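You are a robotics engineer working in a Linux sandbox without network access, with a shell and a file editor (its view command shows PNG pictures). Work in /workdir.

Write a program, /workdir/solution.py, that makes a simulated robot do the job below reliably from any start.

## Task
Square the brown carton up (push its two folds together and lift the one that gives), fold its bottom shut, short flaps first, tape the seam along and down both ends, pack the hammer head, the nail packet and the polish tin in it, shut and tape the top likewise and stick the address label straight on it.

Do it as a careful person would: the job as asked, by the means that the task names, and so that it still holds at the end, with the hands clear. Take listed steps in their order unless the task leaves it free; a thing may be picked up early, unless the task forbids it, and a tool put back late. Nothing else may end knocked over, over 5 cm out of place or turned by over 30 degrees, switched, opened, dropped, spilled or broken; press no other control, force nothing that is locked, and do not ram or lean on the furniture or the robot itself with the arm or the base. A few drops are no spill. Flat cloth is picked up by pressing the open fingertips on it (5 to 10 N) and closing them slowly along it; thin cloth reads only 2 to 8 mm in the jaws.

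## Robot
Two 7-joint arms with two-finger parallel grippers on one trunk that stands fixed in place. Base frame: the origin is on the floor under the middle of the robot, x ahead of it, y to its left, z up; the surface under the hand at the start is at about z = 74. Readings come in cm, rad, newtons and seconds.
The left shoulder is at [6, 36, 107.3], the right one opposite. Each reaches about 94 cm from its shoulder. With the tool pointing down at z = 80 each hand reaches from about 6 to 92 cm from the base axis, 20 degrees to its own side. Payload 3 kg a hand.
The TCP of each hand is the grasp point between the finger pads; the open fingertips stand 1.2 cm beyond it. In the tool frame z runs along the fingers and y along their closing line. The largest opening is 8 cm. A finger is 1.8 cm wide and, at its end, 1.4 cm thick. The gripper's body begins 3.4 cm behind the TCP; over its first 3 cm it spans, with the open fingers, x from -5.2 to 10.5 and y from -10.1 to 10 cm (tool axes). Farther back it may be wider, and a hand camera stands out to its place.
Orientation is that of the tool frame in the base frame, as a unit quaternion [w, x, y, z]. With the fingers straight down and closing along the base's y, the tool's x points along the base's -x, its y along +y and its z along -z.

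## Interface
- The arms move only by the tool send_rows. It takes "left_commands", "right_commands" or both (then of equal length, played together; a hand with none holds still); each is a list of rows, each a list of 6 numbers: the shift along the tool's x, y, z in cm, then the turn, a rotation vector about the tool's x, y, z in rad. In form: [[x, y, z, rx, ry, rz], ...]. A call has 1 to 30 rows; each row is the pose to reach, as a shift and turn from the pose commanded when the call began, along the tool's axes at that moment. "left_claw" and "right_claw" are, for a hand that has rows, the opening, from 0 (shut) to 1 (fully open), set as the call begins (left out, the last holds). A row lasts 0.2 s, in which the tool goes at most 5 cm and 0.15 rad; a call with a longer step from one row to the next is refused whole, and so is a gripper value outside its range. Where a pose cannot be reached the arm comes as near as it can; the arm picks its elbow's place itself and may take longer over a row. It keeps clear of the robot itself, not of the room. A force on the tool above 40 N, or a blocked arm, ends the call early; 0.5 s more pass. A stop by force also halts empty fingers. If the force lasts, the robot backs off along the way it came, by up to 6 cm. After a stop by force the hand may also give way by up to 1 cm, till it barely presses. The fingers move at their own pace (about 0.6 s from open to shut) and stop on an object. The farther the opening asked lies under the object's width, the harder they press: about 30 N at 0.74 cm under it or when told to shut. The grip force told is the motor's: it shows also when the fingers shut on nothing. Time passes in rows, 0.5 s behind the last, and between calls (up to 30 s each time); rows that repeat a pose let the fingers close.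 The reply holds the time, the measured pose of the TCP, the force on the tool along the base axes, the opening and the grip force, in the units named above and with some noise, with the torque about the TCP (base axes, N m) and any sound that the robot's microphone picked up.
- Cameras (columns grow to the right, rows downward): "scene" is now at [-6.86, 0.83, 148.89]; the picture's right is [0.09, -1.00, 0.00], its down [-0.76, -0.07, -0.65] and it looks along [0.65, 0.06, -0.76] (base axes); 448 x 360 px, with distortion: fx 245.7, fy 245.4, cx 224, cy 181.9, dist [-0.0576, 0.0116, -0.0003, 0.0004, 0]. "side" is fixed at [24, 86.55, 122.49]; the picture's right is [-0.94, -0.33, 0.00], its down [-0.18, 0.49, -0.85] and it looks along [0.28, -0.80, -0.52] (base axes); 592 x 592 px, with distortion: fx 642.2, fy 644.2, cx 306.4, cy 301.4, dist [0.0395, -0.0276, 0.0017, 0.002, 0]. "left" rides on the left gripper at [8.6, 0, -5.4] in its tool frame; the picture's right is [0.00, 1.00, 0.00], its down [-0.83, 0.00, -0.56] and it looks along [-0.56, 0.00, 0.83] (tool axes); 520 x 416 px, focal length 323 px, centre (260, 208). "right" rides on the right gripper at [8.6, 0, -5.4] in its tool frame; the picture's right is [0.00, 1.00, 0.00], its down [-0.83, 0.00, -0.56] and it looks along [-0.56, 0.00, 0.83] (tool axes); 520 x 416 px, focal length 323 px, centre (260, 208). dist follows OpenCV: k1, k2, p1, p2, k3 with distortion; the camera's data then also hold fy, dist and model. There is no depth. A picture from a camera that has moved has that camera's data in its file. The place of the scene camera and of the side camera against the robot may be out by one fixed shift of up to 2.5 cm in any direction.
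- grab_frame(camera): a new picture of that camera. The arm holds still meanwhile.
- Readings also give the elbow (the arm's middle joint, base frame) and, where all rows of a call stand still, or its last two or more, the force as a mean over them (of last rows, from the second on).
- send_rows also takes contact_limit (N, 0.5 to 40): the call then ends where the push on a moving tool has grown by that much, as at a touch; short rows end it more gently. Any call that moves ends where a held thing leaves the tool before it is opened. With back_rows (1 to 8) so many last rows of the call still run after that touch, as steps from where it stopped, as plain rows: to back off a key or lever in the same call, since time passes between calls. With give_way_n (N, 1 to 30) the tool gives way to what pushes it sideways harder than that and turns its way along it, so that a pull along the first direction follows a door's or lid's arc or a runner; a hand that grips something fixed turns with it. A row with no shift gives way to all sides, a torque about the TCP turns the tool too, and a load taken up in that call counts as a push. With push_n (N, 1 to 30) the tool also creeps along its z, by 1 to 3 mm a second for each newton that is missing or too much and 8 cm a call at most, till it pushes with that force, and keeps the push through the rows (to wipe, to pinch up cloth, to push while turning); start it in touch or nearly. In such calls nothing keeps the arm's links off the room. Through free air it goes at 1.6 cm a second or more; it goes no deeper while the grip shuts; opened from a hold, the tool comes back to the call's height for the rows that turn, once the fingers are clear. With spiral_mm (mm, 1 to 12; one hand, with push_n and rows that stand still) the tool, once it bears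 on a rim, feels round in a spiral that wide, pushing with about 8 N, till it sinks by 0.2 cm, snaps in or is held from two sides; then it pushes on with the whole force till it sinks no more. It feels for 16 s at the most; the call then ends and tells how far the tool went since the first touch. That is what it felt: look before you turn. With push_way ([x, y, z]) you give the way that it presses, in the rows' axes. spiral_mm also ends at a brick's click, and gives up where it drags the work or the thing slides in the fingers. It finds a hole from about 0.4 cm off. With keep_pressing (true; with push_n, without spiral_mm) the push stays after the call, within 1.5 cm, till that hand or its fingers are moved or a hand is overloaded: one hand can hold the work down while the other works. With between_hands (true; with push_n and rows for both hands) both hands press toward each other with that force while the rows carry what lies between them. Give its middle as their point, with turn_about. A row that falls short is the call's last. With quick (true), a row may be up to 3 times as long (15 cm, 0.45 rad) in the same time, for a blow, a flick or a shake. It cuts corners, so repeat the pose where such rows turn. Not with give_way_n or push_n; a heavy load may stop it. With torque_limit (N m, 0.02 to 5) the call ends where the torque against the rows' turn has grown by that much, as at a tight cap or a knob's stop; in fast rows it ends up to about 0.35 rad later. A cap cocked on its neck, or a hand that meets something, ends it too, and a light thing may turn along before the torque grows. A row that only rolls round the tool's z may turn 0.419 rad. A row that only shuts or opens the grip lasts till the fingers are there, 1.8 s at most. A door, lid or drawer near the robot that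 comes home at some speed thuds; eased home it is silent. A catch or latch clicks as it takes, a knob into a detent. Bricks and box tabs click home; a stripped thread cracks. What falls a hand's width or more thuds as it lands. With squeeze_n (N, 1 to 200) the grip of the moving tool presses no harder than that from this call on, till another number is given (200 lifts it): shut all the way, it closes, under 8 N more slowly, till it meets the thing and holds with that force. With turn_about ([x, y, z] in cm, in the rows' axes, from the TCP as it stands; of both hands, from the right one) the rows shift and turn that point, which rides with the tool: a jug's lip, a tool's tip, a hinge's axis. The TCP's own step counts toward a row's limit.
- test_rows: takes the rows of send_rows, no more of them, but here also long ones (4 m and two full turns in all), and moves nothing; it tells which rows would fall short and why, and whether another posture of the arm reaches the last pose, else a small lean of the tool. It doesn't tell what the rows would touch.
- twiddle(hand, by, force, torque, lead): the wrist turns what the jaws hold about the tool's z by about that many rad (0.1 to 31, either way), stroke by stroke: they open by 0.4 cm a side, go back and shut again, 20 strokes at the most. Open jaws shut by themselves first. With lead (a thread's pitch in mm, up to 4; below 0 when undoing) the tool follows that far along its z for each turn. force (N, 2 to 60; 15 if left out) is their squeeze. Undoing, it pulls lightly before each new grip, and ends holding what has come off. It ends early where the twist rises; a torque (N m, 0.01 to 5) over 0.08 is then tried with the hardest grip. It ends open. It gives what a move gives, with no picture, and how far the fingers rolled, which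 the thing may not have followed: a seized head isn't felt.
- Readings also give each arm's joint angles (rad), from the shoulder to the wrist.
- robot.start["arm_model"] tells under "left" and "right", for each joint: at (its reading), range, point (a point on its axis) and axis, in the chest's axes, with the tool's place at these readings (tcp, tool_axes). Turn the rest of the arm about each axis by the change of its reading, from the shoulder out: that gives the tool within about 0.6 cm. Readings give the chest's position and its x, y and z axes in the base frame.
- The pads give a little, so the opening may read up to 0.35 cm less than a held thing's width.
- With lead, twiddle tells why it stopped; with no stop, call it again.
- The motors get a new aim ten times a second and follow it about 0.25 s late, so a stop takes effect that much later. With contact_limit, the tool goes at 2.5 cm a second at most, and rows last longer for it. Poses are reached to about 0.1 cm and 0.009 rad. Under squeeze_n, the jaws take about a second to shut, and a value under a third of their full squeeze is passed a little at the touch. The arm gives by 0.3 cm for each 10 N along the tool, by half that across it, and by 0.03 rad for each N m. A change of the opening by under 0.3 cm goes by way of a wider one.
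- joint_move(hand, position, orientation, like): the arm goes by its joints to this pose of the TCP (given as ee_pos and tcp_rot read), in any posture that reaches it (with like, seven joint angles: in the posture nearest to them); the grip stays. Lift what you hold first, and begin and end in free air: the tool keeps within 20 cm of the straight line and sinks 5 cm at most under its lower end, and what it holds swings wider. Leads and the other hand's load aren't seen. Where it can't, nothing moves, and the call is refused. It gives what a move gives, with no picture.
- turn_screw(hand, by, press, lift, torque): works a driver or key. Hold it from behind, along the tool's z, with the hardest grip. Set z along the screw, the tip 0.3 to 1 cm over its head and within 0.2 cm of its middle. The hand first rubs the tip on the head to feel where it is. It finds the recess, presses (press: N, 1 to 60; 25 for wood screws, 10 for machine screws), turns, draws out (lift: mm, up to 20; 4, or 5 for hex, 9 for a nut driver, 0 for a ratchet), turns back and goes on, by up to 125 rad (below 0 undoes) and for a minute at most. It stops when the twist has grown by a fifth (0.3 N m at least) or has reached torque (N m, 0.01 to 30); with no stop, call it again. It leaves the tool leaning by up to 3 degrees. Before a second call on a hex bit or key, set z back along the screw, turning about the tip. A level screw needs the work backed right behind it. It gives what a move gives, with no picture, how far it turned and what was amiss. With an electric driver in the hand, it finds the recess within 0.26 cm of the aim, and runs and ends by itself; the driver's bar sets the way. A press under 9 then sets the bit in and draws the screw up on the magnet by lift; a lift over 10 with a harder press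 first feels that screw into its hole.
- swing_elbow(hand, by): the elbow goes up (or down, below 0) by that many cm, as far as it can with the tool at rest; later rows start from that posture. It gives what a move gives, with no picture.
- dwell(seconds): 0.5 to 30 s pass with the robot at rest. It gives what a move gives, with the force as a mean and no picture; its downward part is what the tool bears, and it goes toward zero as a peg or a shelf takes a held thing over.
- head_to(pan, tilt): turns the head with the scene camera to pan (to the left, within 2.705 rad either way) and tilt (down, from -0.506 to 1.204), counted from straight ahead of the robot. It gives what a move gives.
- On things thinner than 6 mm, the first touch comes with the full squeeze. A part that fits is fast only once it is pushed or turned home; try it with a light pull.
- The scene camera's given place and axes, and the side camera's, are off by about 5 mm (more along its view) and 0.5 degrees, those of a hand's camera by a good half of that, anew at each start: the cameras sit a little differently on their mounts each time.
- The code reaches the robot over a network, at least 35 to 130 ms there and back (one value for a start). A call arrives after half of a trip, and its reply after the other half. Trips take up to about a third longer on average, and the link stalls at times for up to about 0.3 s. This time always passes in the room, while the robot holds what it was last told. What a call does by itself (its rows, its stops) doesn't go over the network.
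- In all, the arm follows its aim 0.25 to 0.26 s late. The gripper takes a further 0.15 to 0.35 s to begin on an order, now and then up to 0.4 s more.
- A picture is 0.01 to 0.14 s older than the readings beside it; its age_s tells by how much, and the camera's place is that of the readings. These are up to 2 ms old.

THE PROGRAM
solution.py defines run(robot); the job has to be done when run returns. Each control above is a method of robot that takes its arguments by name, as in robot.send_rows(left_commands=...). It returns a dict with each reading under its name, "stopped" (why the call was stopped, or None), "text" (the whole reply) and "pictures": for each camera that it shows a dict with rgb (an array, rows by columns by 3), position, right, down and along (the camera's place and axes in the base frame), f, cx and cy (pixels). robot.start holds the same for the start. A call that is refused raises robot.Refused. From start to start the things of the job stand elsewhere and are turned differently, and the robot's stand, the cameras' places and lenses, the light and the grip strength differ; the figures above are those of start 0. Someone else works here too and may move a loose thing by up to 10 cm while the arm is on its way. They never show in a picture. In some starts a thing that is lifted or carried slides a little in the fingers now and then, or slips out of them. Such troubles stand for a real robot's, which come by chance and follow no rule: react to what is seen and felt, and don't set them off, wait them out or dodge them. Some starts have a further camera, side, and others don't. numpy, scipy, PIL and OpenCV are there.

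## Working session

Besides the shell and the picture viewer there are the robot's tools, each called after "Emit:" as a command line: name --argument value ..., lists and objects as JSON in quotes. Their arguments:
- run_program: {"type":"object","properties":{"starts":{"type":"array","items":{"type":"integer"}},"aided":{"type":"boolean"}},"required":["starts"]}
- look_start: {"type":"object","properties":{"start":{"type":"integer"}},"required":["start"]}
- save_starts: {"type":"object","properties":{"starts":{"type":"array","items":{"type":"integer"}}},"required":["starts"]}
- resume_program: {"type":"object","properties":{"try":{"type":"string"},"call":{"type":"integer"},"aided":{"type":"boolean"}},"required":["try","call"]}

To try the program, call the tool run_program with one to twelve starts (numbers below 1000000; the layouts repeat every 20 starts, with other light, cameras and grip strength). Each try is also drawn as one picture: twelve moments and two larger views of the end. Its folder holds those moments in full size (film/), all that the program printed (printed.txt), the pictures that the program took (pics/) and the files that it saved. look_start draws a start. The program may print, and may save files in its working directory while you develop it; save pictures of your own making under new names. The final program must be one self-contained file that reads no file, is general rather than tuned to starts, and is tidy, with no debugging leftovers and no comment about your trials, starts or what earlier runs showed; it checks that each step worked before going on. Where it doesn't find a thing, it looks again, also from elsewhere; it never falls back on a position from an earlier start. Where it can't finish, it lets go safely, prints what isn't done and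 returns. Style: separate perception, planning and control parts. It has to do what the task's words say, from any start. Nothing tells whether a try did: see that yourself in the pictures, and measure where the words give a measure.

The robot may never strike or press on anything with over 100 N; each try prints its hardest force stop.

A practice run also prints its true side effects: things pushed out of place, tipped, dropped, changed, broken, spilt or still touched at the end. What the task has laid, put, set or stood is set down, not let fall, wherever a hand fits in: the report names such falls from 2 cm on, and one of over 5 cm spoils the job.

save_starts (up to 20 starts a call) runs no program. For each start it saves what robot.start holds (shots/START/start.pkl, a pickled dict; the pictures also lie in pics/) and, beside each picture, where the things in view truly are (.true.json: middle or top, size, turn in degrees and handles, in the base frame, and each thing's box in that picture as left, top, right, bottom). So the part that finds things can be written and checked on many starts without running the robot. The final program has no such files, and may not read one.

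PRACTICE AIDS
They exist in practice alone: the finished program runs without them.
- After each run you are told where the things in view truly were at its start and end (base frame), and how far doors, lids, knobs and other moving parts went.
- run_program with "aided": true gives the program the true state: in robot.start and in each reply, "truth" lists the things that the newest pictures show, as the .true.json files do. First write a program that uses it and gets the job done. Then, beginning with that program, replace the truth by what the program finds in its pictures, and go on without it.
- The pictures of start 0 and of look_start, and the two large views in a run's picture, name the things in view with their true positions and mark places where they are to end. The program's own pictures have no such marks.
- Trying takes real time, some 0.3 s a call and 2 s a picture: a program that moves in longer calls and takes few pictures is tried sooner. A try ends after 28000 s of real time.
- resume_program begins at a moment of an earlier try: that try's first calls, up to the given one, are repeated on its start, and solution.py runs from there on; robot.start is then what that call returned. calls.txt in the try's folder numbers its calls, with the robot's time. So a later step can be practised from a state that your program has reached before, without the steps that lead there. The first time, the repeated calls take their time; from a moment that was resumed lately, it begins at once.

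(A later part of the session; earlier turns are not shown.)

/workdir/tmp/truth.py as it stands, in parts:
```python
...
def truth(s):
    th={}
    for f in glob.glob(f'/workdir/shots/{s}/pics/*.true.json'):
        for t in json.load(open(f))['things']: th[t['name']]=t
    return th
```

```bash
cd /workdir; for e in 18 20 21 22 23 24 26 27 28; do echo "#### e$e"; cat dev/e$e.py; done
```

```text
#### e18
def run(robot):
    b = Bot(robot); C = A(52.0, 7.9, 0); Z = 90.35
    T = [-1, 0, 0]; xf = C[0] + 10.35; xn = C[0] - 10.35
    G = lambda x, z, th: gun_tool([x, C[1], z], th, T)
    b.cmd['right'] = G(xf + 0.9, 89.8, 35)
    b.go('right', *[G(xf + 0.9, 89.8, t) for t in (25, 15, 5, -5)], w=0.06, hold=2); ft(b, 'right', 'up')
    for a in (0, 30, 60, 90):
        r = np.radians(a); b.go('right', G(xf + (1 - 0.1 * np.cos(r)) * np.cos(r), Z + np.sin(r), -5), v=0.4, hold=2); ft(b, 'right', 'c%d' % a)
    dn = lambda: list(b.cmd['right'][1].T @ A(0, 0, -1))
    for x in (8, 5):
        b.go('right', G(C[0] + x, Z + 1, -5), v=0.5, hold=2); ft(b, 'right', 'top'); b.show()
    state(b, name='a1')
    RS = lean([0, -1, 0], 45, False); P = A(C[0], C[1] + 5.3, Z)
    b.go('left', (b.cmd['left'][0] + [-1, 0, 3], None), v=1); state(b, name='a2'); ft(b, 'right', 'alone')
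    b.go('left', (b.cmd['left'][0] + [-2, 8, 2], None), tip(P + [-3, 4, 4], RS), tip(P + [0, 0, 2], RS, (0.9, 0, 1.2)), tip(P + [0, 0, 0.2], RS, (0.9, 0, 1.2)), v=2)
    press(b, 'left', 15); b.show('side'); state(b, name='a3')
    for x, th in ((0, -15), (-5, -25), (-9.5, -40)):
        b.go('right', G(C[0] + x, Z + 1, th), v=0.7, w=0.05, hold=2); ft(b, 'right', 'top'); b.show()
    state(b, name='a4')
#### e20
def run(robot):
    b = Bot(robot); C = A(52.0, 7.9, 0); Z = 90.35
    T = [-1, 0, 0]; xf = C[0] + 10.35; xn = C[0] - 10.35
    G = lambda x, z, th: gun_tool([x, C[1], z], th, T)
    b.cmd['right'] = G(C[0] - 9.5, Z + 1, -40)
    for a, th in ((0, -45), (30, -55), (60, -68), (90, -80)):
        r = np.radians(a); b.go('right', G(xn + 0.2 - 0.95 * np.sin(r), Z - 0.1 + 0.95 * np.cos(r), th), v=0.4, w=0.05, hold=2); ft(b, 'right', 'c%d' % a)
    for z in (88.5, 86.5, 84.5):
        b.go('right', G(xn - 0.75, z, -80), v=0.5, hold=2); ft(b, 'right', z); b.show()
    for th in (-55, -45, -41, -38, -35):
        a = np.radians(th + 90); d = max(1.2, -1.05 * np.cos(a) + 2.55 * np.sin(a))
        b.go('right', G(xn - d + 0.4, 84.5, th), v=0.5, w=0.05, hold=2); ft(b, 'right', th)
        if 'snap' in b.last['text']: break
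    b.go('right', G(xn - d - 5, 84.5, th), v=0.5, w=0.05, hold=2); ft(b, 'right', 'off')
    b.go('right', gun_tool([xn - 7, -10, 86], th, T), v=2, hold=2); ft(b, 'right', 'off')
    b.go('left', (b.cmd['left'][0] + [0, 2, 4], None), ([50, 35, 112], DOWN))
    state(b, name='a2'); b.pic('scene', 'a3')
    b.go('left', ([35, 8, 95], DOWN)); b.pic('left', 'a4')
    b.go('left', ([35, 25, 110], DOWN), ([55, 25, 110], rz(-np.pi / 2) @ DOWN), ([69, 8, 100], rz(-np.pi * 0.9) @ DOWN)); b.pic('left', 'a5')
#### e21
def run(robot):
    b = Bot(robot); C = A(52.2, 8.0, 85.6); T = [-1, 0, 0]
    b.go('left', (b.cmd['left'][0] + [0, 2, 3], None), (b.cmd['left'][0] + [0, 6, 5], None))
    Rg = rz(np.radians(10)); p = A(57.4, -16.6, 76.9) + Rg @ [-4, -1.7, 0]; R = Rg @ DOWN
    b.go('right', gun_tool([37, 0, 90], -35, T), gun_tool([48, -14, 90], -35, T), (p + [0, 0, 18], R), (p + [0, 0, 2], R), hold=2); ft(b, 'right', 'above')
    b.go('right', (p + [0, 0, -1], R), v=0.3, contact_limit=4); ft(b, 'right', 'down'); b.grip('right', 0.6, 3); b.go('right', (p + [0, 0, 18], R))
    half_turn(b, C, A(52, 8, 78.85))
    th = state(b, name='a0'); b.pic('scene', 'a1')
#### e22
def run(robot):
    b = Bot(robot); C = A(51.7, 8.0, 0); ey = A(0, 1, 0); ex = A(1, 0, 0)
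    S = {'left': (C + A(0, 7, 83.4), ey, lean(-ey, 25, False)), 'right': (C + A(0, -7, 83.4), -ey, lean(ey, 25, False))}
    def go(*keys, **k):
        return b.move(v=1, hold=2, **k, **{h: [out_pose(H, e, t, r, R) for t, r in keys] for h, (H, e, R) in S.items()})
    b.move(**{h: [(C + A(0, 0, 104) + 20 * e, DOWN), (C + A(0, 0, 100) + 14 * e, R), out_pose(H, e, 8, 9, R)] for h, (H, e, R) in S.items()}, claws=dict(left=0.5, right=0.5))
    go((10, 6), (-10, 5.5), (-30, 5), (-45, 4.5)); b.show(45); state(b, 'scene')
    for t in (60, 75, 90, 105, 120, 135, 150):
        go((-t, 4.2)); b.show(t); state(b, 'scene')
        if np.linalg.norm(b.force('left')) > 9: break
    go(*[(-a, 4.5) for a in range(t, -1, -15)], (10, 9)); state(b, name='a0')
#### e23
def run(robot):
    b = Bot(robot); C = A(51.7, 8.0, 0); ey = A(0, 1, 0); ex = A(1, 0, 0)
    b.move(left=[([45, 35, 100], rz(-1.0) @ DOWN)], right=[([48, -20, 102], DOWN)])
    for p, yaw, top, op, put in (([41.1, 45.2], -103, 77, 0.6, (2.5, 3.4)), ([50.7, 35.7], -48, 76.8, 0.8, (3, -2.6))):
        R = rz(np.radians(yaw)) @ DOWN; z = top - 1.6 + 1.2
        b.go('left', ([*p, 98], R), ([*p, z + 3], R), claw=op); b.go('left', ([*p, z], R), v=1, hold=1); b.grip('left', 0, 4)
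        q = C + A(*put, 0)
        b.go('left', ([*p, 98], R), (q + [0, 0, 98], DOWN), (q + [0, 0, 83], DOWN), hold=3); ft(b, 'left', 'over')
        b.go('left', (q + [0, 0, 78], DOWN), v=0.4, contact_limit=4); ft(b, 'left', 'down')
        b.grip('left', b.width('left') / 8 + 0.1, 4); print(b.last['text'][-200:]); b.go('left', (q + [0, 0, 100], DOWN)); b.pic('left', 'p%d' % top)
    b.go('left', ([50, 30, 102], DOWN)); state(b, name='a0')
#### e24
def run(robot):
    b = Bot(robot); C = A(51.95, 8.05, 0); ey = A(0, 1, 0); ex = A(1, 0, 0)
    p = [45.3, -30.5]; R = rz(np.pi / 2) @ DOWN; z = 77.2 - 1.6 + 1.2; R2 = rz(np.pi * 0.999) @ DOWN
    b.go('right', ([*p, 98], R), ([*p, z + 3], R), claw=1); b.go('right', ([*p, z], R), v=1, hold=1); b.grip('right', 0, 4)
    q = C + A(-4.5, 0, 0)
    b.go('right', ([*p, 98], R), (q + [0, 0, 98], R2), (q + [0, 0, 88], R2), hold=3); ft(b, 'right', 'over')
    b.go('right', (q + [0, 0, 78], R2), v=0.4, contact_limit=3); ft(b, 'right', 'down')
    b.grip('right', b.width('right') / 8 + 0.08, 4); b.go('right', (q + [0, 0, 102], R2), ([50, -10, 108], rz(np.pi / 2) @ DOWN), claw=0.8)
    b.go('right', ([50, -10, 108], rz(-np.pi / 2) @ DOWN), hold=3)
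    b.go('left', ([50, 14, 108], lean(-ey, 56, True)), hold=3); b.pic('left', 'f0'); print(b.meas('right'), b.width('right'))
    b.move(left=[([60, 25, 108], DOWN)], right=[([40, -15, 108], DOWN)])
    S = {'left': (C + A(10, 0, 83.0), ex, -1), 'right': (C + A(-10, 0, 83.0), -ex, 1)}
    def go(*keys, **k):
        return b.move(v=1, hold=2, **k, **{h: [flap_pose(H, e, t, r, 15, sg) for t, r in keys] for h, (H, e, sg) in S.items()})
    b.move(claws=dict(left=1, right=1), **{h: [(flap_pose(H, e, -25, 5.5, 15, sg)[0] + [0, 0, 8], flap_pose(H, e, -25, 5.5, 15, sg)[1])] for h, (H, e, sg) in S.items()})
    print(np.array(b.last['left_joint angles']), np.array(b.last['right_joint angles']))
    go((-25, 5.5)); go((0, 5), (30, 4.5), (60, 4), (90, 3.3)); b.show(90); state(b, name='a1')
    for t in (110, 125, 135, 145, 155):
        go((t, 3.2)); b.show(t); state(b)
        if max(np.linalg.norm(b.force(h)) for h in S) > 12: break
    robot.dwell(seconds=10)
    go((110, 3), (70, 3), (30, 5)); state(b, name='a2')
#### e26
def run(robot):
    b = Bot(robot); C = A(51.9, 7.5, 0); ey = A(0, 1, 0); ex = A(1, 0, 0); Z = 83.75
    b.move(left=[(b.cmd['left'][0] + [0, 0, 8], None), ([56, 25, 102], rz(np.pi / 2) @ DOWN)], right=[(b.cmd['right'][0] + [0, 0, 8], None), ([46, -12, 102], rz(np.pi / 2) @ DOWN)])
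    S = {'left': (C + A(0, 7, 83.4), ey, lean(-ey, 55, True)), 'right': (C + A(0, -7, 83.4), -ey, lean(ey, 55, True))}
    def go(*keys, **k):
        return b.move(v=1, hold=2, **k, **{h: [in_pose(H, e, t, r, R) for t, r in keys] for h, (H, e, R) in S.items()})
    b.move(**{h: [(C + A(0, 0, 100) + 22 * e, R), in_pose(H, e, -92, 9.5, R)] for h, (H, e, R) in S.items()}, claws=dict(left=0.5, right=0.3))
    go((-95, 8), (-95, 6.2), (-75, 6.2), (-55, 6), (-35, 5.7), (-15, 5.5), (8, 5)); b.show(8); robot.dwell(seconds=4); go((-15, 5.5), (-35, 6), (-50, 8)); state(b, 'scene')
    RH = lean(-ey, 10, False); hold = lambda z: tip(C + A(0, 2.5, z), RH)
    b.go('left', (b.cmd['left'][0] + [0, 3, 10], None), (C + A(0, 18, 102), rz(np.pi / 2) @ DOWN), (C + A(0, 12, 102), DOWN), hold(96), hold(86), claw=1)
    b.go('left', hold(82.3), v=1, hold=2); b.show('hold'); state(b, name='a0')
    H, e, R = S['right']; H = H + [6, 0, 0]
    for keys in (((-40, 6), (-15, 5.5), (0, 5)), ((20, 5),), ((40, 4.5),), ((55, 4.5),)):
        b.go('right', *[in_pose(H, e, t, r, R) for t, r in keys], v=1, hold=2); b.show(keys[-1]); state(b, 'scene')
    b.go('left', hold(96), v=2)
    b.go('right', *[in_pose(H, e, t, 4.2, R) for t in (70, 85, 95)], v=1, hold=2); b.show(95); state(b, name='a1')
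    RS = lean([1, 0, 0], 25, False); H = C + A(-4, 7, 83.4)
    f = lambda t, r: finger_pose(H, ey, t, r, RS, 6.4)
    b.go('left', (C + A(-8, 12, 100), RS), (f(-45, 7.5)[0] + [0, 0, 5], RS), f(-45, 7), claw=0.8)
    for keys in (((-35, 6), (-15, 5.7), (0, 5.5)), ((20, 5.2), (40, 5)), ((60, 4.5), (75, 4.2), (88, 3.8))):
        b.go('left', *[f(t, r) for t, r in keys], v=1, hold=2); b.show(keys[-1]); state(b, 'scene')
    press(b, 'left', 18); b.show('straddle')
    b.go('right', (b.cmd['right'][0] + [0, -2, 4], None), ([54, -19, 100], DOWN), claw=0.6); state(b, name='a2')
#### e27
def run(robot):
    b = Bot(robot); C = A(51.9, 7.5, 0); Z = 83.75; T = [-1, 0, 0]; xf = C[0] + 10.35; xn = C[0] - 10.35
    b.go('right', (b.cmd['right'][0] + [3, 0, 0.5], None), (b.cmd['right'][0] + [5, -4, 5], None), ([56, -19, 100], DOWN))
    Rg = rz(np.radians(10)); p = A(57.6, -16.6, 76.9) + Rg @ [-3.8, -1.7, 0]; R = Rg @ DOWN
    b.go('right', (p + [0, 0, 8], R), (p, R), v=2, hold=2, claw=0.6); b.grip('right', 0, 4); ft(b, 'right', 'shut')
    G = lambda x, z, th, y=C[1]: gun_tool([x, y, z], th, T, -3.8)
    def where():
        p, R = b.cmd['right']; return p + R @ [-17.95, -3.35, 0]
    b.go('right', (p + [0, 0, 20], R), G(xf + 4, Z + 2, 20, -12), G(xf + 4, Z, 20), G(xf + 2, Z - 5.8, 20), hold=3); ft(b, 'right', 'free')
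    roll(b, 'right', [G(xf + 2, Z - 5.8, 20)], [-1, 0, 0], 4.5, hold=10); ft(b, 'right', 'press'); print(where(), b.extra())
    x = where()[0]
    for z, th in ((Z - 3, 15), (Z - 0.5, 5)):
        roll(b, 'right', [G(where()[0], z, th)], [-1, 0, 0], 4.5, v=0.4, w=0.04, hold=2); ft(b, 'right', z); print(where())
    b.go('right', *[G(xf + 1.0 * np.cos(r), Z + 1.15 * np.sin(r), -5) for r in np.radians([0, 30, 60, 90])], v=0.4, w=0.05, hold=2); ft(b, 'right', 'corner')
    for x in (10, 7.5, 5):
        roll(b, 'right', [G(C[0] + x, where()[2], -5)], [0, 0, -1], 8, v=0.5, hold=3); ft(b, 'right', x); print(where())
    RS = lean([0, -1, 0], 45, False); P = A(C[0], C[1] + 5.3, Z)
    b.go('left', (b.cmd['left'][0] + [-1, 0, 3], None), (b.cmd['left'][0] + [-3, 8, 5], None), tip(P + [-3, 4, 4], RS), tip(P + [0, 0, 2], RS, (0.9, 0, 1.2)), tip(P + [0, 0, 0.2], RS, (0.9, 0, 1.2)), v=2)
    press(b, 'left', 15); b.show('side')
    for x, th in ((-3, -20), (-10, -30)):
        roll(b, 'right', [G(C[0] + x, where()[2], th)], [0, 0, -1], 8, v=0.6, w=0.04, hold=2); ft(b, 'right', x); print(where())
    b.go('right', *[G(xn - np.sin(r), Z - 0.1 + 1.1 * np.cos(r), th) for r, th in zip(np.radians([0, 30, 60, 90]), (-40, -52, -64, -75))], G(xn - 1, Z - 0.7, -75), v=0.4, w=0.05, hold=2); ft(b, 'right', 'corner')
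    for z in (Z - 0.7, Z - 3, Z - 5.8):
        roll(b, 'right', [G(where()[0], z, -75)], [1, 0, 0], 4.5, v=0.4, hold=3); ft(b, 'right', z); print(where())
    x = where()[0]
    for th in (-55, -45, -41, -38, -35):
        a = np.radians(th + 90); d = max(1.2, -1.05 * np.cos(a) + 2.55 * np.sin(a))
        b.go('right', G(x + 1.2 - d, Z - 5.8, th), v=0.5, w=0.05, hold=2); ft(b, 'right', th)
        if 'snap' in b.last['text']: break
    b.go('right', G(x - 3, Z - 5.8, th), G(x - 3, Z + 3, -35), G(48, Z + 3, -35, -12), (p + [0, 0, 18], R), (p + [0, 0, 2], R), hold=2); ft(b, 'right', 'above')
    b.go('right', (p + [0, 0, -1], R), v=0.3, contact_limit=4); ft(b, 'right', 'down'); b.grip('right', 0.6, 3); b.go('right', (p + [0, 0, 22], R))
    b.go('left', (b.cmd['left'][0] + [0, 2, 4], None), ([44, 30, 102], DOWN))
    state(b, name='a2'); b.pic('scene', 'a3')
#### e28
def run(robot):
    b = Bot(robot); C = A(52.0, 7.5, 0); Z = 83.75
    b.go('right', ([56, 0, 102], DOWN), ([58, 27, 88], lean([0, 1, 0], 30, False)), claw=1)
    def LR(g): g = np.radians(g); return frame_zx([np.cos(g), 0, -np.sin(g)], [0, 1, 0])
    g = 38; R = LR(g); P = A(58.3, 43, 81.5) - 1.2 * R[:, 2]
    b.jm('left', P + [-4, 0, 10], R, like=[0, 0.3, 0, 2.4, 0, -0.3, -1.6]); print(np.array(b.last['left_joint angles']))
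    b.go('left', (P + [-4, 0, 0], R), claw=0.35, hold=2); print(np.array(b.last['left_joint angles']))
    b.go('left', (P, R), v=1, hold=2); b.show('at'); b.pic('right', 'a0')
    b.grip('left', 0, 5); b.show('shut'); b.pic('right', 'a1')
    for d in ((0, 0, 1), (0, 0, 3), (0, 0, 6), (0, 0, 10)):
        b.go('left', (P + d, R), v=0.4, hold=2); b.show(d); b.pic('right', 'b%d' % d[2]); print(truth0(b).get('address label'))
```

```bash
cd /workdir; cat tmp/arm.py tmp/k2.py tmp/truth.py tmp/lay.py tmp/mont.py; python3 tmp/lay.py 2>&1 | head -40
```

```text
import numpy as np, pickle
from scipy.spatial.transform import Rotation as Rot
from scipy.optimize import least_squares
S=pickle.load(open('/workdir/shots/0/start.pkl','rb')); M=S['arm_model']; CH=np.array([0,0,107.3])
def fk(h,q):
    m=M[h]; R=np.eye(3); t=np.zeros(3); pts=[]
    for i in range(7):
        p=np.array(m['point'][i]); a=np.array(m['axis'][i]); a=a/np.linalg.norm(a)
        pts.append(R@p+t+CH)
        Ri=Rot.from_rotvec(a*(q[i]-m['at'][i])).as_matrix()
        t=t+R@(p-Ri@p); R=R@Ri
    return R@np.array(m['tcp'])+t+CH, R@np.array(m['tool_axes']).T, np.array(pts)
RG=np.array(M['left']['range'])
def ik(h,p,R,q0=None,w=0.02):
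    q0=np.array(M[h]['at'] if q0 is None else q0); mid=RG.mean(1); half=(RG[:,1]-RG[:,0])/2
    def f(q):
        P,Q,pts=fk(h,q)
        return np.r_[(P-p),30*Rot.from_matrix(Q.T@R).as_rotvec(),w*(q-q0),0.3*((q-mid)/half)**5]
    r=least_squares(f,np.clip(q0,RG[:,0]+1e-3,RG[:,1]-1e-3),bounds=(RG[:,0],RG[:,1]),max_nfev=60)
    return r.x,np.linalg.norm(r.fun[:6]),np.minimum(r.x-RG[:,0],RG[:,1]-r.x)
def rep(h,p,R,q0=None,tag=''):
    q,e,m=ik(h,p,R,q0); pts=fk(h,q)[2]
    print('%-22s err %.1f margin %.2f(j%d) q %s elbow %s wrist %s'%(tag,e,m.min(),m.argmin()+1,np.round(q,1),np.round(pts[3]),np.round(pts[4])))
    return q
import sys; sys.path.insert(0,'/workdir/dev')
from base import *
from arm import *
print(RG.T, M['left']['at'])
q=np.array(M['left']['at']); print(fk('left',q)[2], np.array(M['left']['axis']))
rng=np.random.default_rng(0)
def best(h,p,R,n=14):
    out=[]
    for i in range(n):
        q,e,m=ik(h,p,R,RG[:,0]+(RG[:,1]-RG[:,0])*rng.uniform(.2,.8,7),w=0.001)
        if e<0.15 and not any(np.abs(q-o[1]).max()<0.5 for o in out): out.append((m.min(),q,m.argmin()+1))
    for m,q,j in sorted(out,key=lambda o:-o[0])[:2]:
        pts=fk(h,q)[2]; print('     margin %.2f j%d'%(m,j),np.round(q,1),'elbow',np.round(pts[3]),'wrist',np.round(pts[4]))
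    if not out: print('     none')
if __name__=='__main__':
  for p,yaw in (((57.3,43),0),((42,31),6),((43,36),-17),((61,41),31),((72,38),0)):
    for sg in (1,-1):
        for g in (31,):
            g=np.radians(g); R=rz(np.radians(yaw))@frame_zx([np.cos(g),0,-np.sin(g)],[0,sg,0])
            print(p,yaw,sg); best('left',A(*p,82.1),R)
import pickle,json,glob
def truth(s):
    th={}
    for f in glob.glob(f'/workdir/shots/{s}/pics/*.true.json'):
        for t in json.load(open(f))['things']: th[t['name']]=t
    return th
import sys; sys.path.insert(0,'/workdir/tmp')
from truth import truth
import numpy as np
for s in range(20):
    t=truth(s); g=t.get('red tape gun'); d=np.array(g['centre'][:2])-[57.4,-16.6] if g else np.zeros(2)
    o='%2d d(%5.1f,%5.1f)'%(s,*d)
    for n in ('brown carton','hammer head','nail packet','polish tin','label feeder'):
        if n in t:
            c=np.array(t[n]['centre'][:2])-d
            if n=='brown carton':
                a=np.radians(t[n]['yaw']); c=c+7*np.array([np.cos(a),np.sin(a)])
            o+=' %s(%4.1f,%5.1f,%4d)'%(n.split()[0][0].upper(),*c,t[n]['yaw'])
        else: o+=' '*19
    print(o)
import sys,cv2,numpy as np
# usage: mont.py out cols scale files...
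out=sys.argv[1]; c=int(sys.argv[2]); sc=float(sys.argv[3]); fs=sys.argv[4:]
ims=[cv2.imread(f) for f in fs]
h=max(i.shape[0] for i in ims); w=max(i.shape[1] for i in ims)
T=[]
for f,i in zip(fs,ims):
    t=np.zeros((h,w,3),np.uint8); t[:i.shape[0],:i.shape[1]]=i
    t=cv2.resize(t,None,fx=sc,fy=sc,interpolation=cv2.INTER_CUBIC if sc>1 else cv2.INTER_AREA)
    cv2.putText(t,f.split('/')[-1][:-4],(3,14),0,0.5,(0,255,255),1); T.append(t)
while len(T)%c: T.append(T[0]*0)
cv2.imwrite(out,np.vstack([np.hstack(T[i:i+c]) for i in range(0,len(T),c)]))
 0 d(  0.0,  0.0) B(51.0, 12.0, -90) H(41.1, 45.2,-103) N(50.7, 35.5, -49) P(45.3,-30.5, -61) L(65.1, 43.0, -90)
 1 d( -5.0,  0.0) B(56.0, 13.6,-109) H(42.8, 51.4,  45) N(44.7, 41.4,  92) P(48.8,-34.0, -21) L(65.1, 43.0, -90)
 2 d(  5.0, -5.0) B(47.4, 11.1, -85) H(38.3, 42.7, -65) N(47.8, 45.8,-106) P(50.4,-34.0,  10) L(60.8, 43.2, -93)
 3 d(  0.0,-10.0) B(57.6, 12.8, -58) H(56.1, 47.5,  76) N(43.3, 39.8, -48) P(42.1,-39.7,-179) L(66.5, 44.3, -90)
 4 d( -5.0,  0.0) B(49.8,  8.9, -60) H(51.4, 55.5, 118) N(49.0, 38.1,-124) P(64.6,-31.9,  51) L(65.7, 38.9,-106)
 5 d(  5.0,  5.0) B(51.0, 12.0, -90) H(68.4, 30.5,-160) N(51.1, 44.8, 142) P(50.4,-35.3, -51) L(65.1, 43.0, -90)
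 6 d(-10.0,  5.0) B(50.1, 10.6, -63) H(52.8, 50.1, 115) N(54.6, 35.7, -75) P(44.3,-37.4,  46) L(67.4, 45.0, -79)
 7 d( -5.0,-10.0) B(46.4,  4.8,-115) H(50.6, 49.5,   4) N(46.5, 35.5,-142) P(44.0,-31.7,  47) L(65.7, 35.2,-110)
 8 d(  5.0,  0.0)                    H(47.2, 46.8,-155) N(42.7, 34.7,  12) P(57.5,-35.2,-135) L(62.9, 44.7, -59)
 9 d(  0.0,  0.0) B(51.0, 12.0, -90) H(37.1, 41.7,-105) N(50.7, 42.7, 149) P(36.3,-18.7, 102) L(65.1, 43.0, -90)
10 d( 15.0, -5.0) B(49.4,  9.8, -67) H(40.9, 33.2,-169) N(49.5, 45.1, 154) P(45.2,-35.2, -24)                   
11 d( -5.0,-10.0)                    H(42.8, 40.5,-101) N(49.6, 51.5,  58) P(53.7,-33.9, -70) L(65.1, 43.0, -90)
12 d(-10.0, -5.0) B(50.7,  9.4, -68) H(39.8, 42.6, -22) N(50.5, 43.9, -82) P(52.2,-34.0,-160) L(61.3, 37.2, -87)
13 d(-10.0,-10.0) B(50.8, 11.1,-115) H(40.0, 37.4,  92) N(43.5, 53.0,-155) P(36.4,-11.0,-164) L(60.2, 41.2, -84)
14 d(  0.0,  0.0) B(52.9, 11.4, -71) H(34.3, 25.9, -97) N(40.7, 38.7, -44) P(39.0,-38.5, 136) L(57.0, 40.6,-107)
15 d(-10.0,-10.0) B(56.5,  9.3,-144) H(44.8, 35.1, -94) N(47.5, 48.0,-172) P(59.3,-33.0,-146) L(61.3, 45.8,-107)
16 d( -5.0,-10.0)                    H(41.5, 41.6,-180) N(51.3, 54.0, -56) P(36.4,-17.2,  16) L(68.8, 43.9,-100)
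17 d(-10.0, -5.0) B(47.0,  6.6, -78) H(48.9, 39.8,  63) N(57.8, 35.4,  73) P(54.8,-33.1,-171) L(74.0, 41.9, -96)
18 d(  0.0,  0.0) B(49.8, 11.5, -56) H(53.1, 47.6,-130) N(48.8, 36.8, -11) P(49.3,-33.3, -55)                   
19 d(-10.0,-10.0) B(51.0, 12.0, -90) H(47.8, 49.3, -84) N(38.9, 35.2, -84) P(44.0,-36.2,  94) L(65.1, 43.0, -90)
```

```bash
cd /workdir; ls shots/0 shots/0/pics; python3 - <<'E'
import json
d=json.load(open('/workdir/shots/8/pics/'+sorted(__import__('os').listdir('/workdir/shots/8/pics'))[0]))
print(d)
import sys; sys.path.insert(0,'tmp')
from truth import truth
for s in (0,8,11,16,10):
    print('==',s)
    for n,t in truth(s).items(): print(n,{k:v for k,v in t.items() if k not in('name','box')})
E
cd tmp; python3 mont.py m.png 5 0.9 $(for s in $(seq 0 19); do ls ../shots/$s/pics/*scene.png; done)
```

```text
shots/0:
pics
start.pkl

shots/0/pics:
000_left.json
000_left.png
000_left.true.json
000_right.json
000_right.png
000_right.true.json
000_scene.json
000_scene.png
000_scene.true.json
000_side.json
000_side.png
000_side.true.json
{'position': [37.49, 29.83, 104.47], 'right': [-0.0014, 1.0, 0.0014], 'down': [0.8272, 0.0004, 0.5619], 'along': [0.5619, 0.0019, -0.8272], 'f': 323.0, 'cx': 260.0, 'cy': 208.0, 'age_s': 0.032}
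== 0
brown carton {'centre': [51.0, 19.0, 74.2], 'size': [20.0, 9.1, 0.4], 'yaw': -90.0, 'tilt': 0, 'foot_top_z': [74.0, 74.3]}
hammer head {'centre': [41.1, 45.2, 75.5], 'size': [9.5, 3.0, 3.0], 'yaw': -103.0, 'tilt': 0, 'foot_top_z': [74.0, 77.0]}
brown carton inside {'top': [47.0, 19.0, 81.3], 'size': [18.8, 12.8], 'yaw': -90.0}
nail packet {'centre': [50.7, 35.5, 75.4], 'size': [8.0, 4.5, 2.8], 'yaw': -49.0, 'tilt': 0, 'foot_top_z': [74.0, 76.8]}
polish tin {'centre': [45.3, -30.5, 75.6], 'size': [5.4, 5.4, 3.2], 'yaw': -61.0, 'tilt': 0, 'foot_top_z': [74.0, 77.2]}
address label {'centre': [61.3, 43.0, 81.5], 'size': [5.8, 9.0, 0.0], 'yaw': -90.0, 'tilt': 0, 'foot_top_z': [81.4, 81.6]}
brown carton back top flap {'centre': [59.1, 5.0, 75.1], 'handles': [[61.9, 5.0, 75.1]], 'moves': 'turns', 'axis': [0.0, 1.0, 0.0], 'pivot': [55.6, 5.0, 75.1], 'now': 0.0, 'shut_open': [90.0, 0.0]}
brown carton back wall {'centre': [51.0, 5.0, 75.1], 'moves': 'turns', 'axis': [-1.0, 0.0, 0.0], 'pivot': [51.0, -5.0, 74.9], 'now': 178.0, 'shut_open': [90.0, 0.0]}
red tape gun {'centre': [57.4, -16.6, 76.9], 'size': [30.7, 12.5, 5.8], 'yaw': 10.0, 'tilt': 0, 'foot_top_z': [74.0, 79.8], 'handles': [[48.5, -19.9, 76.9]]}
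brown carton back bottom flap {'centre': [42.9, 5.0, 75.1], 'handles': [[40.1, 1.8, 75.1]], 'moves': 'turns', 'axis': [0.0, -1.0, 0.0], 'pivot': [46.4, 5.0, 75.1], 'now': 0.0, 'shut_open': [90.0, 0.0]}
brown carton front top flap {'centre': [59.1, 19.0, 74.2], 'handles': [[61.9, 19.0, 74.2]], 'moves': 'turns', 'axis': [0.0, -1.0, 0.0], 'pivot': [55.6, 19.0, 74.2], 'now': 0.0, 'shut_open': [90.0, 0.0]}
brown carton left top flap {'centre': [58.7, 22.0, 74.8], 'handles': [[61.5, 22.0, 74.8]], 'moves': 'turns', 'axis': [0.0, 1.0, -0.03], 'pivot': [55.2, 22.0, 74.8], 'now': 0.0, 'shut_open': [90.0, 0.0]}
brown carton left wall {'centre': [51.0, 22.0, 74.8], 'moves': 'turns', 'axis': [-1.0, 0.0, 0.0], 'pivot': [51.0, 15.0, 74.9], 'now': 2.0, 'shut_open': [90.0, 0.0]}
brown carton left bottom flap {'centre': [43.3, 22.0, 74.8], 'handles': [[40.5, 19.8, 74.9]], 'moves': 'turns', 'axis': [0.0, -1.0, 0.03], 'pivot': [46.8, 22.0, 74.8], 'now': 0.0, 'shut_open': [90.0, 0.0]}
brown carton front bottom flap {'centre': [42.9, 19.0, 74.2], 'handles': [[40.1, 22.2, 74.2]], 'moves': 'turns', 'axis': [0.0, 1.0, 0.0], 'pivot': [46.4, 19.0, 74.2], 'now': 0.0, 'shut_open': [90.0, 0.0]}
label feeder {'centre': [65.1, 43.0, 77.7], 'size': [12.0, 11.8, 7.5], 'yaw': -90.0, 'tilt': 0, 'foot_top_z': [74.0, 81.5]}
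== 8
hammer head {'centre': [52.2, 46.8, 75.5], 'size': [9.5, 3.0, 3.0], 'yaw': -155.0, 'tilt': 0, 'foot_top_z': [74.0, 77.0]}
brown carton inside {'top': [65.3, 13.6, 81.3], 'size': [18.8, 12.8], 'yaw': -178.0}
nail packet {'centre': [47.7, 34.7, 75.4], 'size': [8.0, 4.5, 2.8], 'yaw': 12.0, 'tilt': 0, 'foot_top_z': [74.0, 76.8]}
polish tin {'centre': [62.5, -35.2, 75.6], 'size': [5.4, 5.4, 3.2], 'yaw': -135.0, 'tilt': 0, 'foot_top_z': [74.0, 77.2]}
address label {'centre': [64.7, 42.7, 81.5], 'size': [5.8, 9.0, 0.0], 'yaw': -59.0, 'tilt': 0, 'foot_top_z': [81.4, 81.6]}
brown carton back bottom flap {'centre': [51.2, 17.2, 75.1], 'handles': [[47.8, 19.8, 75.1]], 'moves': 'turns', 'axis': [-1.0, -0.04, 0.0], 'pivot': [51.3, 13.6, 75.1], 'now': 0.0, 'shut_open': [90.0, 0.0]}
brown carton right bottom flap {'centre': [48.2, 16.7, 74.4], 'handles': [[50.3, 19.5, 74.3]], 'moves': 'turns', 'axis': [1.0, 0.04, -0.03], 'pivot': [48.3, 13.1, 74.4], 'now': -0.0, 'shut_open': [90.0, 0.0]}
brown carton back wall {'centre': [51.5, 9.1, 75.1], 'moves': 'turns', 'axis': [-0.04, 1.0, 0.0], 'pivot': [41.5, 8.7, 74.9], 'now': 178.0, 'shut_open': [90.0, 0.0]}
brown carton right wall {'centre': [48.4, 8.9, 74.4], 'moves': 'turns', 'axis': [-0.04, 1.0, 0.0], 'pivot': [55.5, 9.2, 74.3], 'now': 2.0, 'shut_open': [90.0, 0.0]}
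brown carton front bottom flap {'centre': [65.1, 17.7, 74.2], 'handles': [[68.3, 20.6, 74.2]], 'moves': 'turns', 'axis': [1.0, 0.04, 0.0], 'pivot': [65.3, 14.2, 74.2], 'now': 0.0, 'shut_open': [90.0, 0.0]}
brown carton back top flap {'centre': [51.8, 0.9, 75.1], 'handles': [[51.9, -1.8, 75.1]], 'moves': 'turns', 'axis': [1.0, 0.04, 0.0], 'pivot': [51.7, 4.5, 75.1], 'now': 0.0, 'shut_open': [90.0, 0.0]}
label feeder {'centre': [67.9, 44.7, 77.7], 'size': [12.0, 11.8, 7.5], 'yaw': -59.0, 'tilt': 0, 'foot_top_z': [74.0, 81.5]}
red tape gun {'centre': [62.4, -16.6, 76.9], 'size': [30.7, 12.5, 5.8], 'yaw': 10.0, 'tilt': 0, 'foot_top_z': [74.0, 79.8], 'handles': [[53.5, -19.9, 76.9]]}
brown carton left bottom flap {'centre': [68.2, 17.5, 74.8], 'handles': [[65.8, 20.1, 74.9]], 'moves': 'turns', 'axis': [-1.0, -0.04, 0.03], 'pivot': [68.3, 13.9, 74.8], 'now': 0.0, 'shut_open': [90.0, 0.0]}
brown carton front top flap {'centre': [65.8, 1.5, 74.2], 'handles': [[65.9, -1.2, 74.2]], 'moves': 'turns', 'axis': [-1.0, -0.04, 0.0], 'pivot': [65.6, 5.1, 74.2], 'now': 0.0, 'shut_open': [90.0, 0.0]}
brown carton left top flap {'centre': [68.8, 2.0, 74.8], 'handles': [[68.9, -0.7, 74.8]], 'moves': 'turns', 'axis': [1.0, 0.04, -0.03], 'pivot': [68.6, 5.6, 74.8], 'now': 0.0, 'shut_open': [90.0, 0.0]}
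== 11
hammer head {'centre': [37.8, 30.5, 75.5], 'size': [9.5, 3.0, 3.0], 'yaw': -101.0, 'tilt': 0, 'foot_top_z': [74.0, 77.0]}
brown carton inside {'top': [53.5, 9.1, 81.3], 'size': [18.8, 12.8], 'yaw': -153.0}
nail packet {'centre': [44.6, 41.5, 75.4], 'size': [8.0, 4.5, 2.8], 'yaw': 58.0, 'tilt': 0, 'foot_top_z': [74.0, 76.8]}
polish tin {'centre': [48.7, -43.9, 75.6], 'size': [5.4, 5.4, 3.2], 'yaw': -70.0, 'tilt': 0, 'foot_top_z': [74.0, 77.2]}
address label {'centre': [56.3, 33.0, 81.5], 'size': [5.8, 9.0, 0.0], 'yaw': -90.0, 'tilt': 0, 'foot_top_z': [81.4, 81.6]}
brown carton back top flap {'centre': [46.6, -8.0, 75.1], 'handles': [[47.8, -10.4, 75.1]], 'moves': 'turns', 'axis': [0.89, 0.46, 0.0], 'pivot': [44.9, -4.8, 75.1], 'now': 0.0, 'shut_open': [90.0, 0.0]}
brown carton right top flap {'centre': [43.7, -9.0, 74.4], 'handles': [[45.0, -11.5, 74.4]], 'moves': 'turns', 'axis': [-0.89, -0.46, 0.03], 'pivot': [42.1, -5.9, 74.4], 'now': -0.0, 'shut_open': [90.0, 0.0]}
brown carton back wall {'centre': [42.9, -0.8, 75.1], 'moves': 'turns', 'axis': [-0.46, 0.89, 0.0], 'pivot': [34.0, -5.3, 74.9], 'now': 178.0, 'shut_open': [90.0, 0.0]}
brown carton right wall {'centre': [40.2, -2.2, 74.4], 'moves': 'turns', 'axis': [-0.46, 0.89, 0.0], 'pivot': [46.4, 1.0, 74.3], 'now': 2.0, 'shut_open': [90.0, 0.0]}
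brown carton front top flap {'centre': [59.0, -1.6, 74.2], 'handles': [[60.3, -4.1, 74.2]], 'moves': 'turns', 'axis': [-0.89, -0.46, 0.0], 'pivot': [57.4, 1.5, 74.2], 'now': 0.0, 'shut_open': [90.0, 0.0]}
label feeder {'centre': [60.1, 33.0, 77.7], 'size': [12.0, 11.8, 7.5], 'yaw': -90.0, 'tilt': 0, 'foot_top_z': [74.0, 81.5]}
brown carton left top flap {'centre': [61.5, 0.1, 74.8], 'handles': [[62.8, -2.3, 74.8]], 'moves': 'turns', 'axis': [0.89, 0.46, -0.03], 'pivot': [59.9, 3.3, 74.8], 'now': 0.0, 'shut_open': [90.0, 0.0]}
red tape gun {'centre': [52.4, -26.6, 76.9], 'size': [30.7, 12.5, 5.8], 'yaw': 10.0, 'tilt': 0, 'foot_top_z': [74.0, 79.8], 'handles': [[43.5, -29.9, 76.9]]}
brown carton back bottom flap {'centre': [39.2, 6.5, 75.1], 'handles': [[35.0, 7.4, 75.1]], 'moves': 'turns', 'axis': [-0.89, -0.46, 0.0], 'pivot': [40.8, 3.3, 75.1], 'now': 0.0, 'shut_open': [90.0, 0.0]}
brown carton right bottom flap {'centre': [36.7, 4.7, 74.4], 'handles': [[37.4, 8.2, 74.3]], 'moves': 'turns', 'axis': [0.89, 0.46, -0.03], 'pivot': [38.3, 1.6, 74.4], 'now': -0.0, 'shut_open': [90.0, 0.0]}
brown carton left wall {'centre': [58.0, 7.0, 74.8], 'moves': 'turns', 'axis': [-0.46, 0.89, 0.0], 'pivot': [51.8, 3.8, 74.9], 'now': 2.0, 'shut_open': [90.0, 0.0]}
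== 16
hammer head {'centre': [36.5, 31.6, 75.5], 'size': [9.5, 3.0, 3.0], 'yaw': -180.0, 'tilt': 0, 'foot_top_z': [74.0, 77.0]}
brown carton inside {'top': [51.8, 13.8, 81.3], 'size': [18.8, 12.8], 'yaw': 173.0}
nail packet {'centre': [46.3, 44.0, 75.4], 'size': [8.0, 4.5, 2.8], 'yaw': -56.0, 'tilt': 0, 'foot_top_z': [74.0, 76.8]}
polish tin {'centre': [31.4, -27.2, 75.6], 'size': [5.4, 5.4, 3.2], 'yaw': 16.0, 'tilt': 0, 'foot_top_z': [74.0, 77.2]}
address label {'centre': [60.0, 34.6, 81.5], 'size': [5.8, 9.0, 0.0], 'yaw': -100.0, 'tilt': 0, 'foot_top_z': [81.4, 81.6]}
brown carton left top flap {'centre': [53.4, 1.9, 74.8], 'handles': [[53.1, -0.9, 74.8]], 'moves': 'turns', 'axis': [0.99, -0.12, -0.03], 'pivot': [53.9, 5.4, 74.8], 'now': 0.0, 'shut_open': [90.0, 0.0]}
brown carton front top flap {'centre': [50.4, 1.8, 74.2], 'handles': [[50.1, -0.9, 74.2]], 'moves': 'turns', 'axis': [-0.99, 0.12, 0.0], 'pivot': [50.8, 5.4, 74.2], 'now': 0.0, 'shut_open': [90.0, 0.0]}
brown carton left wall {'centre': [54.4, 9.5, 74.8], 'moves': 'turns', 'axis': [0.12, 0.99, 0.0], 'pivot': [47.4, 10.4, 74.9], 'now': 2.0, 'shut_open': [90.0, 0.0]}
brown carton back top flap {'centre': [36.5, 3.5, 75.1], 'handles': [[36.2, 0.8, 75.1]], 'moves': 'turns', 'axis': [0.99, -0.12, 0.0], 'pivot': [36.9, 7.1, 75.1], 'now': 0.0, 'shut_open': [90.0, 0.0]}
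brown carton back bottom flap {'centre': [38.5, 19.7, 75.1], 'handles': [[35.6, 22.8, 75.1]], 'moves': 'turns', 'axis': [-0.99, 0.12, 0.0], 'pivot': [38.0, 16.1, 75.1], 'now': 0.0, 'shut_open': [90.0, 0.0]}
red tape gun {'centre': [52.4, -26.6, 76.9], 'size': [30.7, 12.5, 5.8], 'yaw': 10.0, 'tilt': 0, 'foot_top_z': [74.0, 79.8], 'handles': [[43.5, -29.9, 76.9]]}
brown carton right top flap {'centre': [33.6, 4.3, 74.4], 'handles': [[33.2, 1.6, 74.4]], 'moves': 'turns', 'axis': [-0.99, 0.12, 0.03], 'pivot': [34.0, 7.8, 74.4], 'now': -0.0, 'shut_open': [90.0, 0.0]}
brown carton right bottom flap {'centre': [35.4, 19.6, 74.4], 'handles': [[38.0, 22.1, 74.3]], 'moves': 'turns', 'axis': [0.99, -0.12, -0.03], 'pivot': [35.0, 16.1, 74.4], 'now': -0.0, 'shut_open': [90.0, 0.0]}
brown carton back wall {'centre': [37.5, 11.6, 75.1], 'moves': 'turns', 'axis': [0.12, 0.99, 0.0], 'pivot': [27.6, 12.8, 74.9], 'now': 178.0, 'shut_open': [90.0, 0.0]}
label feeder {'centre': [63.8, 33.9, 77.7], 'size': [12.0, 11.8, 7.5], 'yaw': -100.0, 'tilt': 0, 'foot_top_z': [74.0, 81.5]}
brown carton left bottom flap {'centre': [55.3, 17.2, 74.8], 'handles': [[53.4, 20.2, 74.9]], 'moves': 'turns', 'axis': [-0.99, 0.12, 0.03], 'pivot': [54.9, 13.7, 74.8], 'now': 0.0, 'shut_open': [90.0, 0.0]}
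== 10
brown carton {'centre': [61.7, 11.2, 74.2], 'size': [20.0, 9.1, 0.4], 'yaw': -67.0, 'tilt': 0, 'foot_top_z': [74.0, 74.3]}
hammer head {'centre': [55.9, 28.2, 75.5], 'size': [9.5, 3.0, 3.0], 'yaw': -169.0, 'tilt': 0, 'foot_top_z': [74.0, 77.0]}
brown carton inside {'top': [58.0, 9.7, 81.3], 'size': [18.8, 12.8], 'yaw': -67.0}
nail packet {'centre': [64.5, 40.1, 75.4], 'size': [8.0, 4.5, 2.8], 'yaw': 154.0, 'tilt': 0, 'foot_top_z': [74.0, 76.8]}
polish tin {'centre': [60.2, -40.2, 75.6], 'size': [5.4, 5.4, 3.2], 'yaw': -24.0, 'tilt': 0, 'foot_top_z': [74.0, 77.2]}
address label {'centre': [80.0, 39.0, 81.5], 'size': [5.8, 9.0, 0.0], 'yaw': -86.0, 'tilt': 0, 'foot_top_z': [81.4, 81.6]}
red tape gun {'centre': [72.4, -21.6, 76.9], 'size': [30.7, 12.5, 5.8], 'yaw': 10.0, 'tilt': 0, 'foot_top_z': [74.0, 79.8], 'handles': [[63.5, -24.9, 76.9]]}
brown carton right bottom flap {'centre': [61.1, -7.5, 74.4], 'handles': [[57.7, -6.5, 74.3]], 'moves': 'turns', 'axis': [-0.38, 0.92, -0.03], 'pivot': [64.4, -6.1, 74.4], 'now': -0.0, 'shut_open': [90.0, 0.0]}
brown carton right wall {'centre': [68.3, -4.5, 74.4], 'moves': 'turns', 'axis': [-0.92, -0.38, 0.0], 'pivot': [65.6, 2.0, 74.3], 'now': 2.0, 'shut_open': [90.0, 0.0]}
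brown carton back bottom flap {'centre': [59.6, -4.8, 75.1], 'handles': [[58.3, -8.9, 75.1]], 'moves': 'turns', 'axis': [0.38, -0.92, 0.0], 'pivot': [62.9, -3.5, 75.1], 'now': 0.0, 'shut_open': [90.0, 0.0]}
brown carton back wall {'centre': [67.1, -1.7, 75.1], 'moves': 'turns', 'axis': [-0.92, -0.38, 0.0], 'pivot': [70.9, -10.9, 74.9], 'now': 178.0, 'shut_open': [90.0, 0.0]}
brown carton right top flap {'centre': [75.4, -1.5, 74.4], 'handles': [[77.9, -0.5, 74.4]], 'moves': 'turns', 'axis': [0.38, -0.92, 0.03], 'pivot': [72.1, -2.9, 74.4], 'now': -0.0, 'shut_open': [90.0, 0.0]}
brown carton back top flap {'centre': [74.6, 1.4, 75.1], 'handles': [[77.1, 2.5, 75.1]], 'moves': 'turns', 'axis': [-0.38, 0.92, 0.0], 'pivot': [71.3, 0.0, 75.1], 'now': 0.0, 'shut_open': [90.0, 0.0]}
brown carton left bottom flap {'centre': [53.4, 11.0, 74.8], 'handles': [[51.7, 7.9, 74.9]], 'moves': 'turns', 'axis': [0.38, -0.92, 0.03], 'pivot': [56.7, 12.4, 74.8], 'now': 0.0, 'shut_open': [90.0, 0.0]}
brown carton front bottom flap {'centre': [54.2, 8.1, 74.2], 'handles': [[50.4, 10.0, 74.2]], 'moves': 'turns', 'axis': [-0.38, 0.92, 0.0], 'pivot': [57.5, 9.4, 74.2], 'now': 0.0, 'shut_open': [90.0, 0.0]}
brown carton left wall {'centre': [60.5, 14.0, 74.8], 'moves': 'turns', 'axis': [-0.92, -0.38, 0.0], 'pivot': [63.2, 7.5, 74.9], 'now': 2.0, 'shut_open': [90.0, 0.0]}
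```

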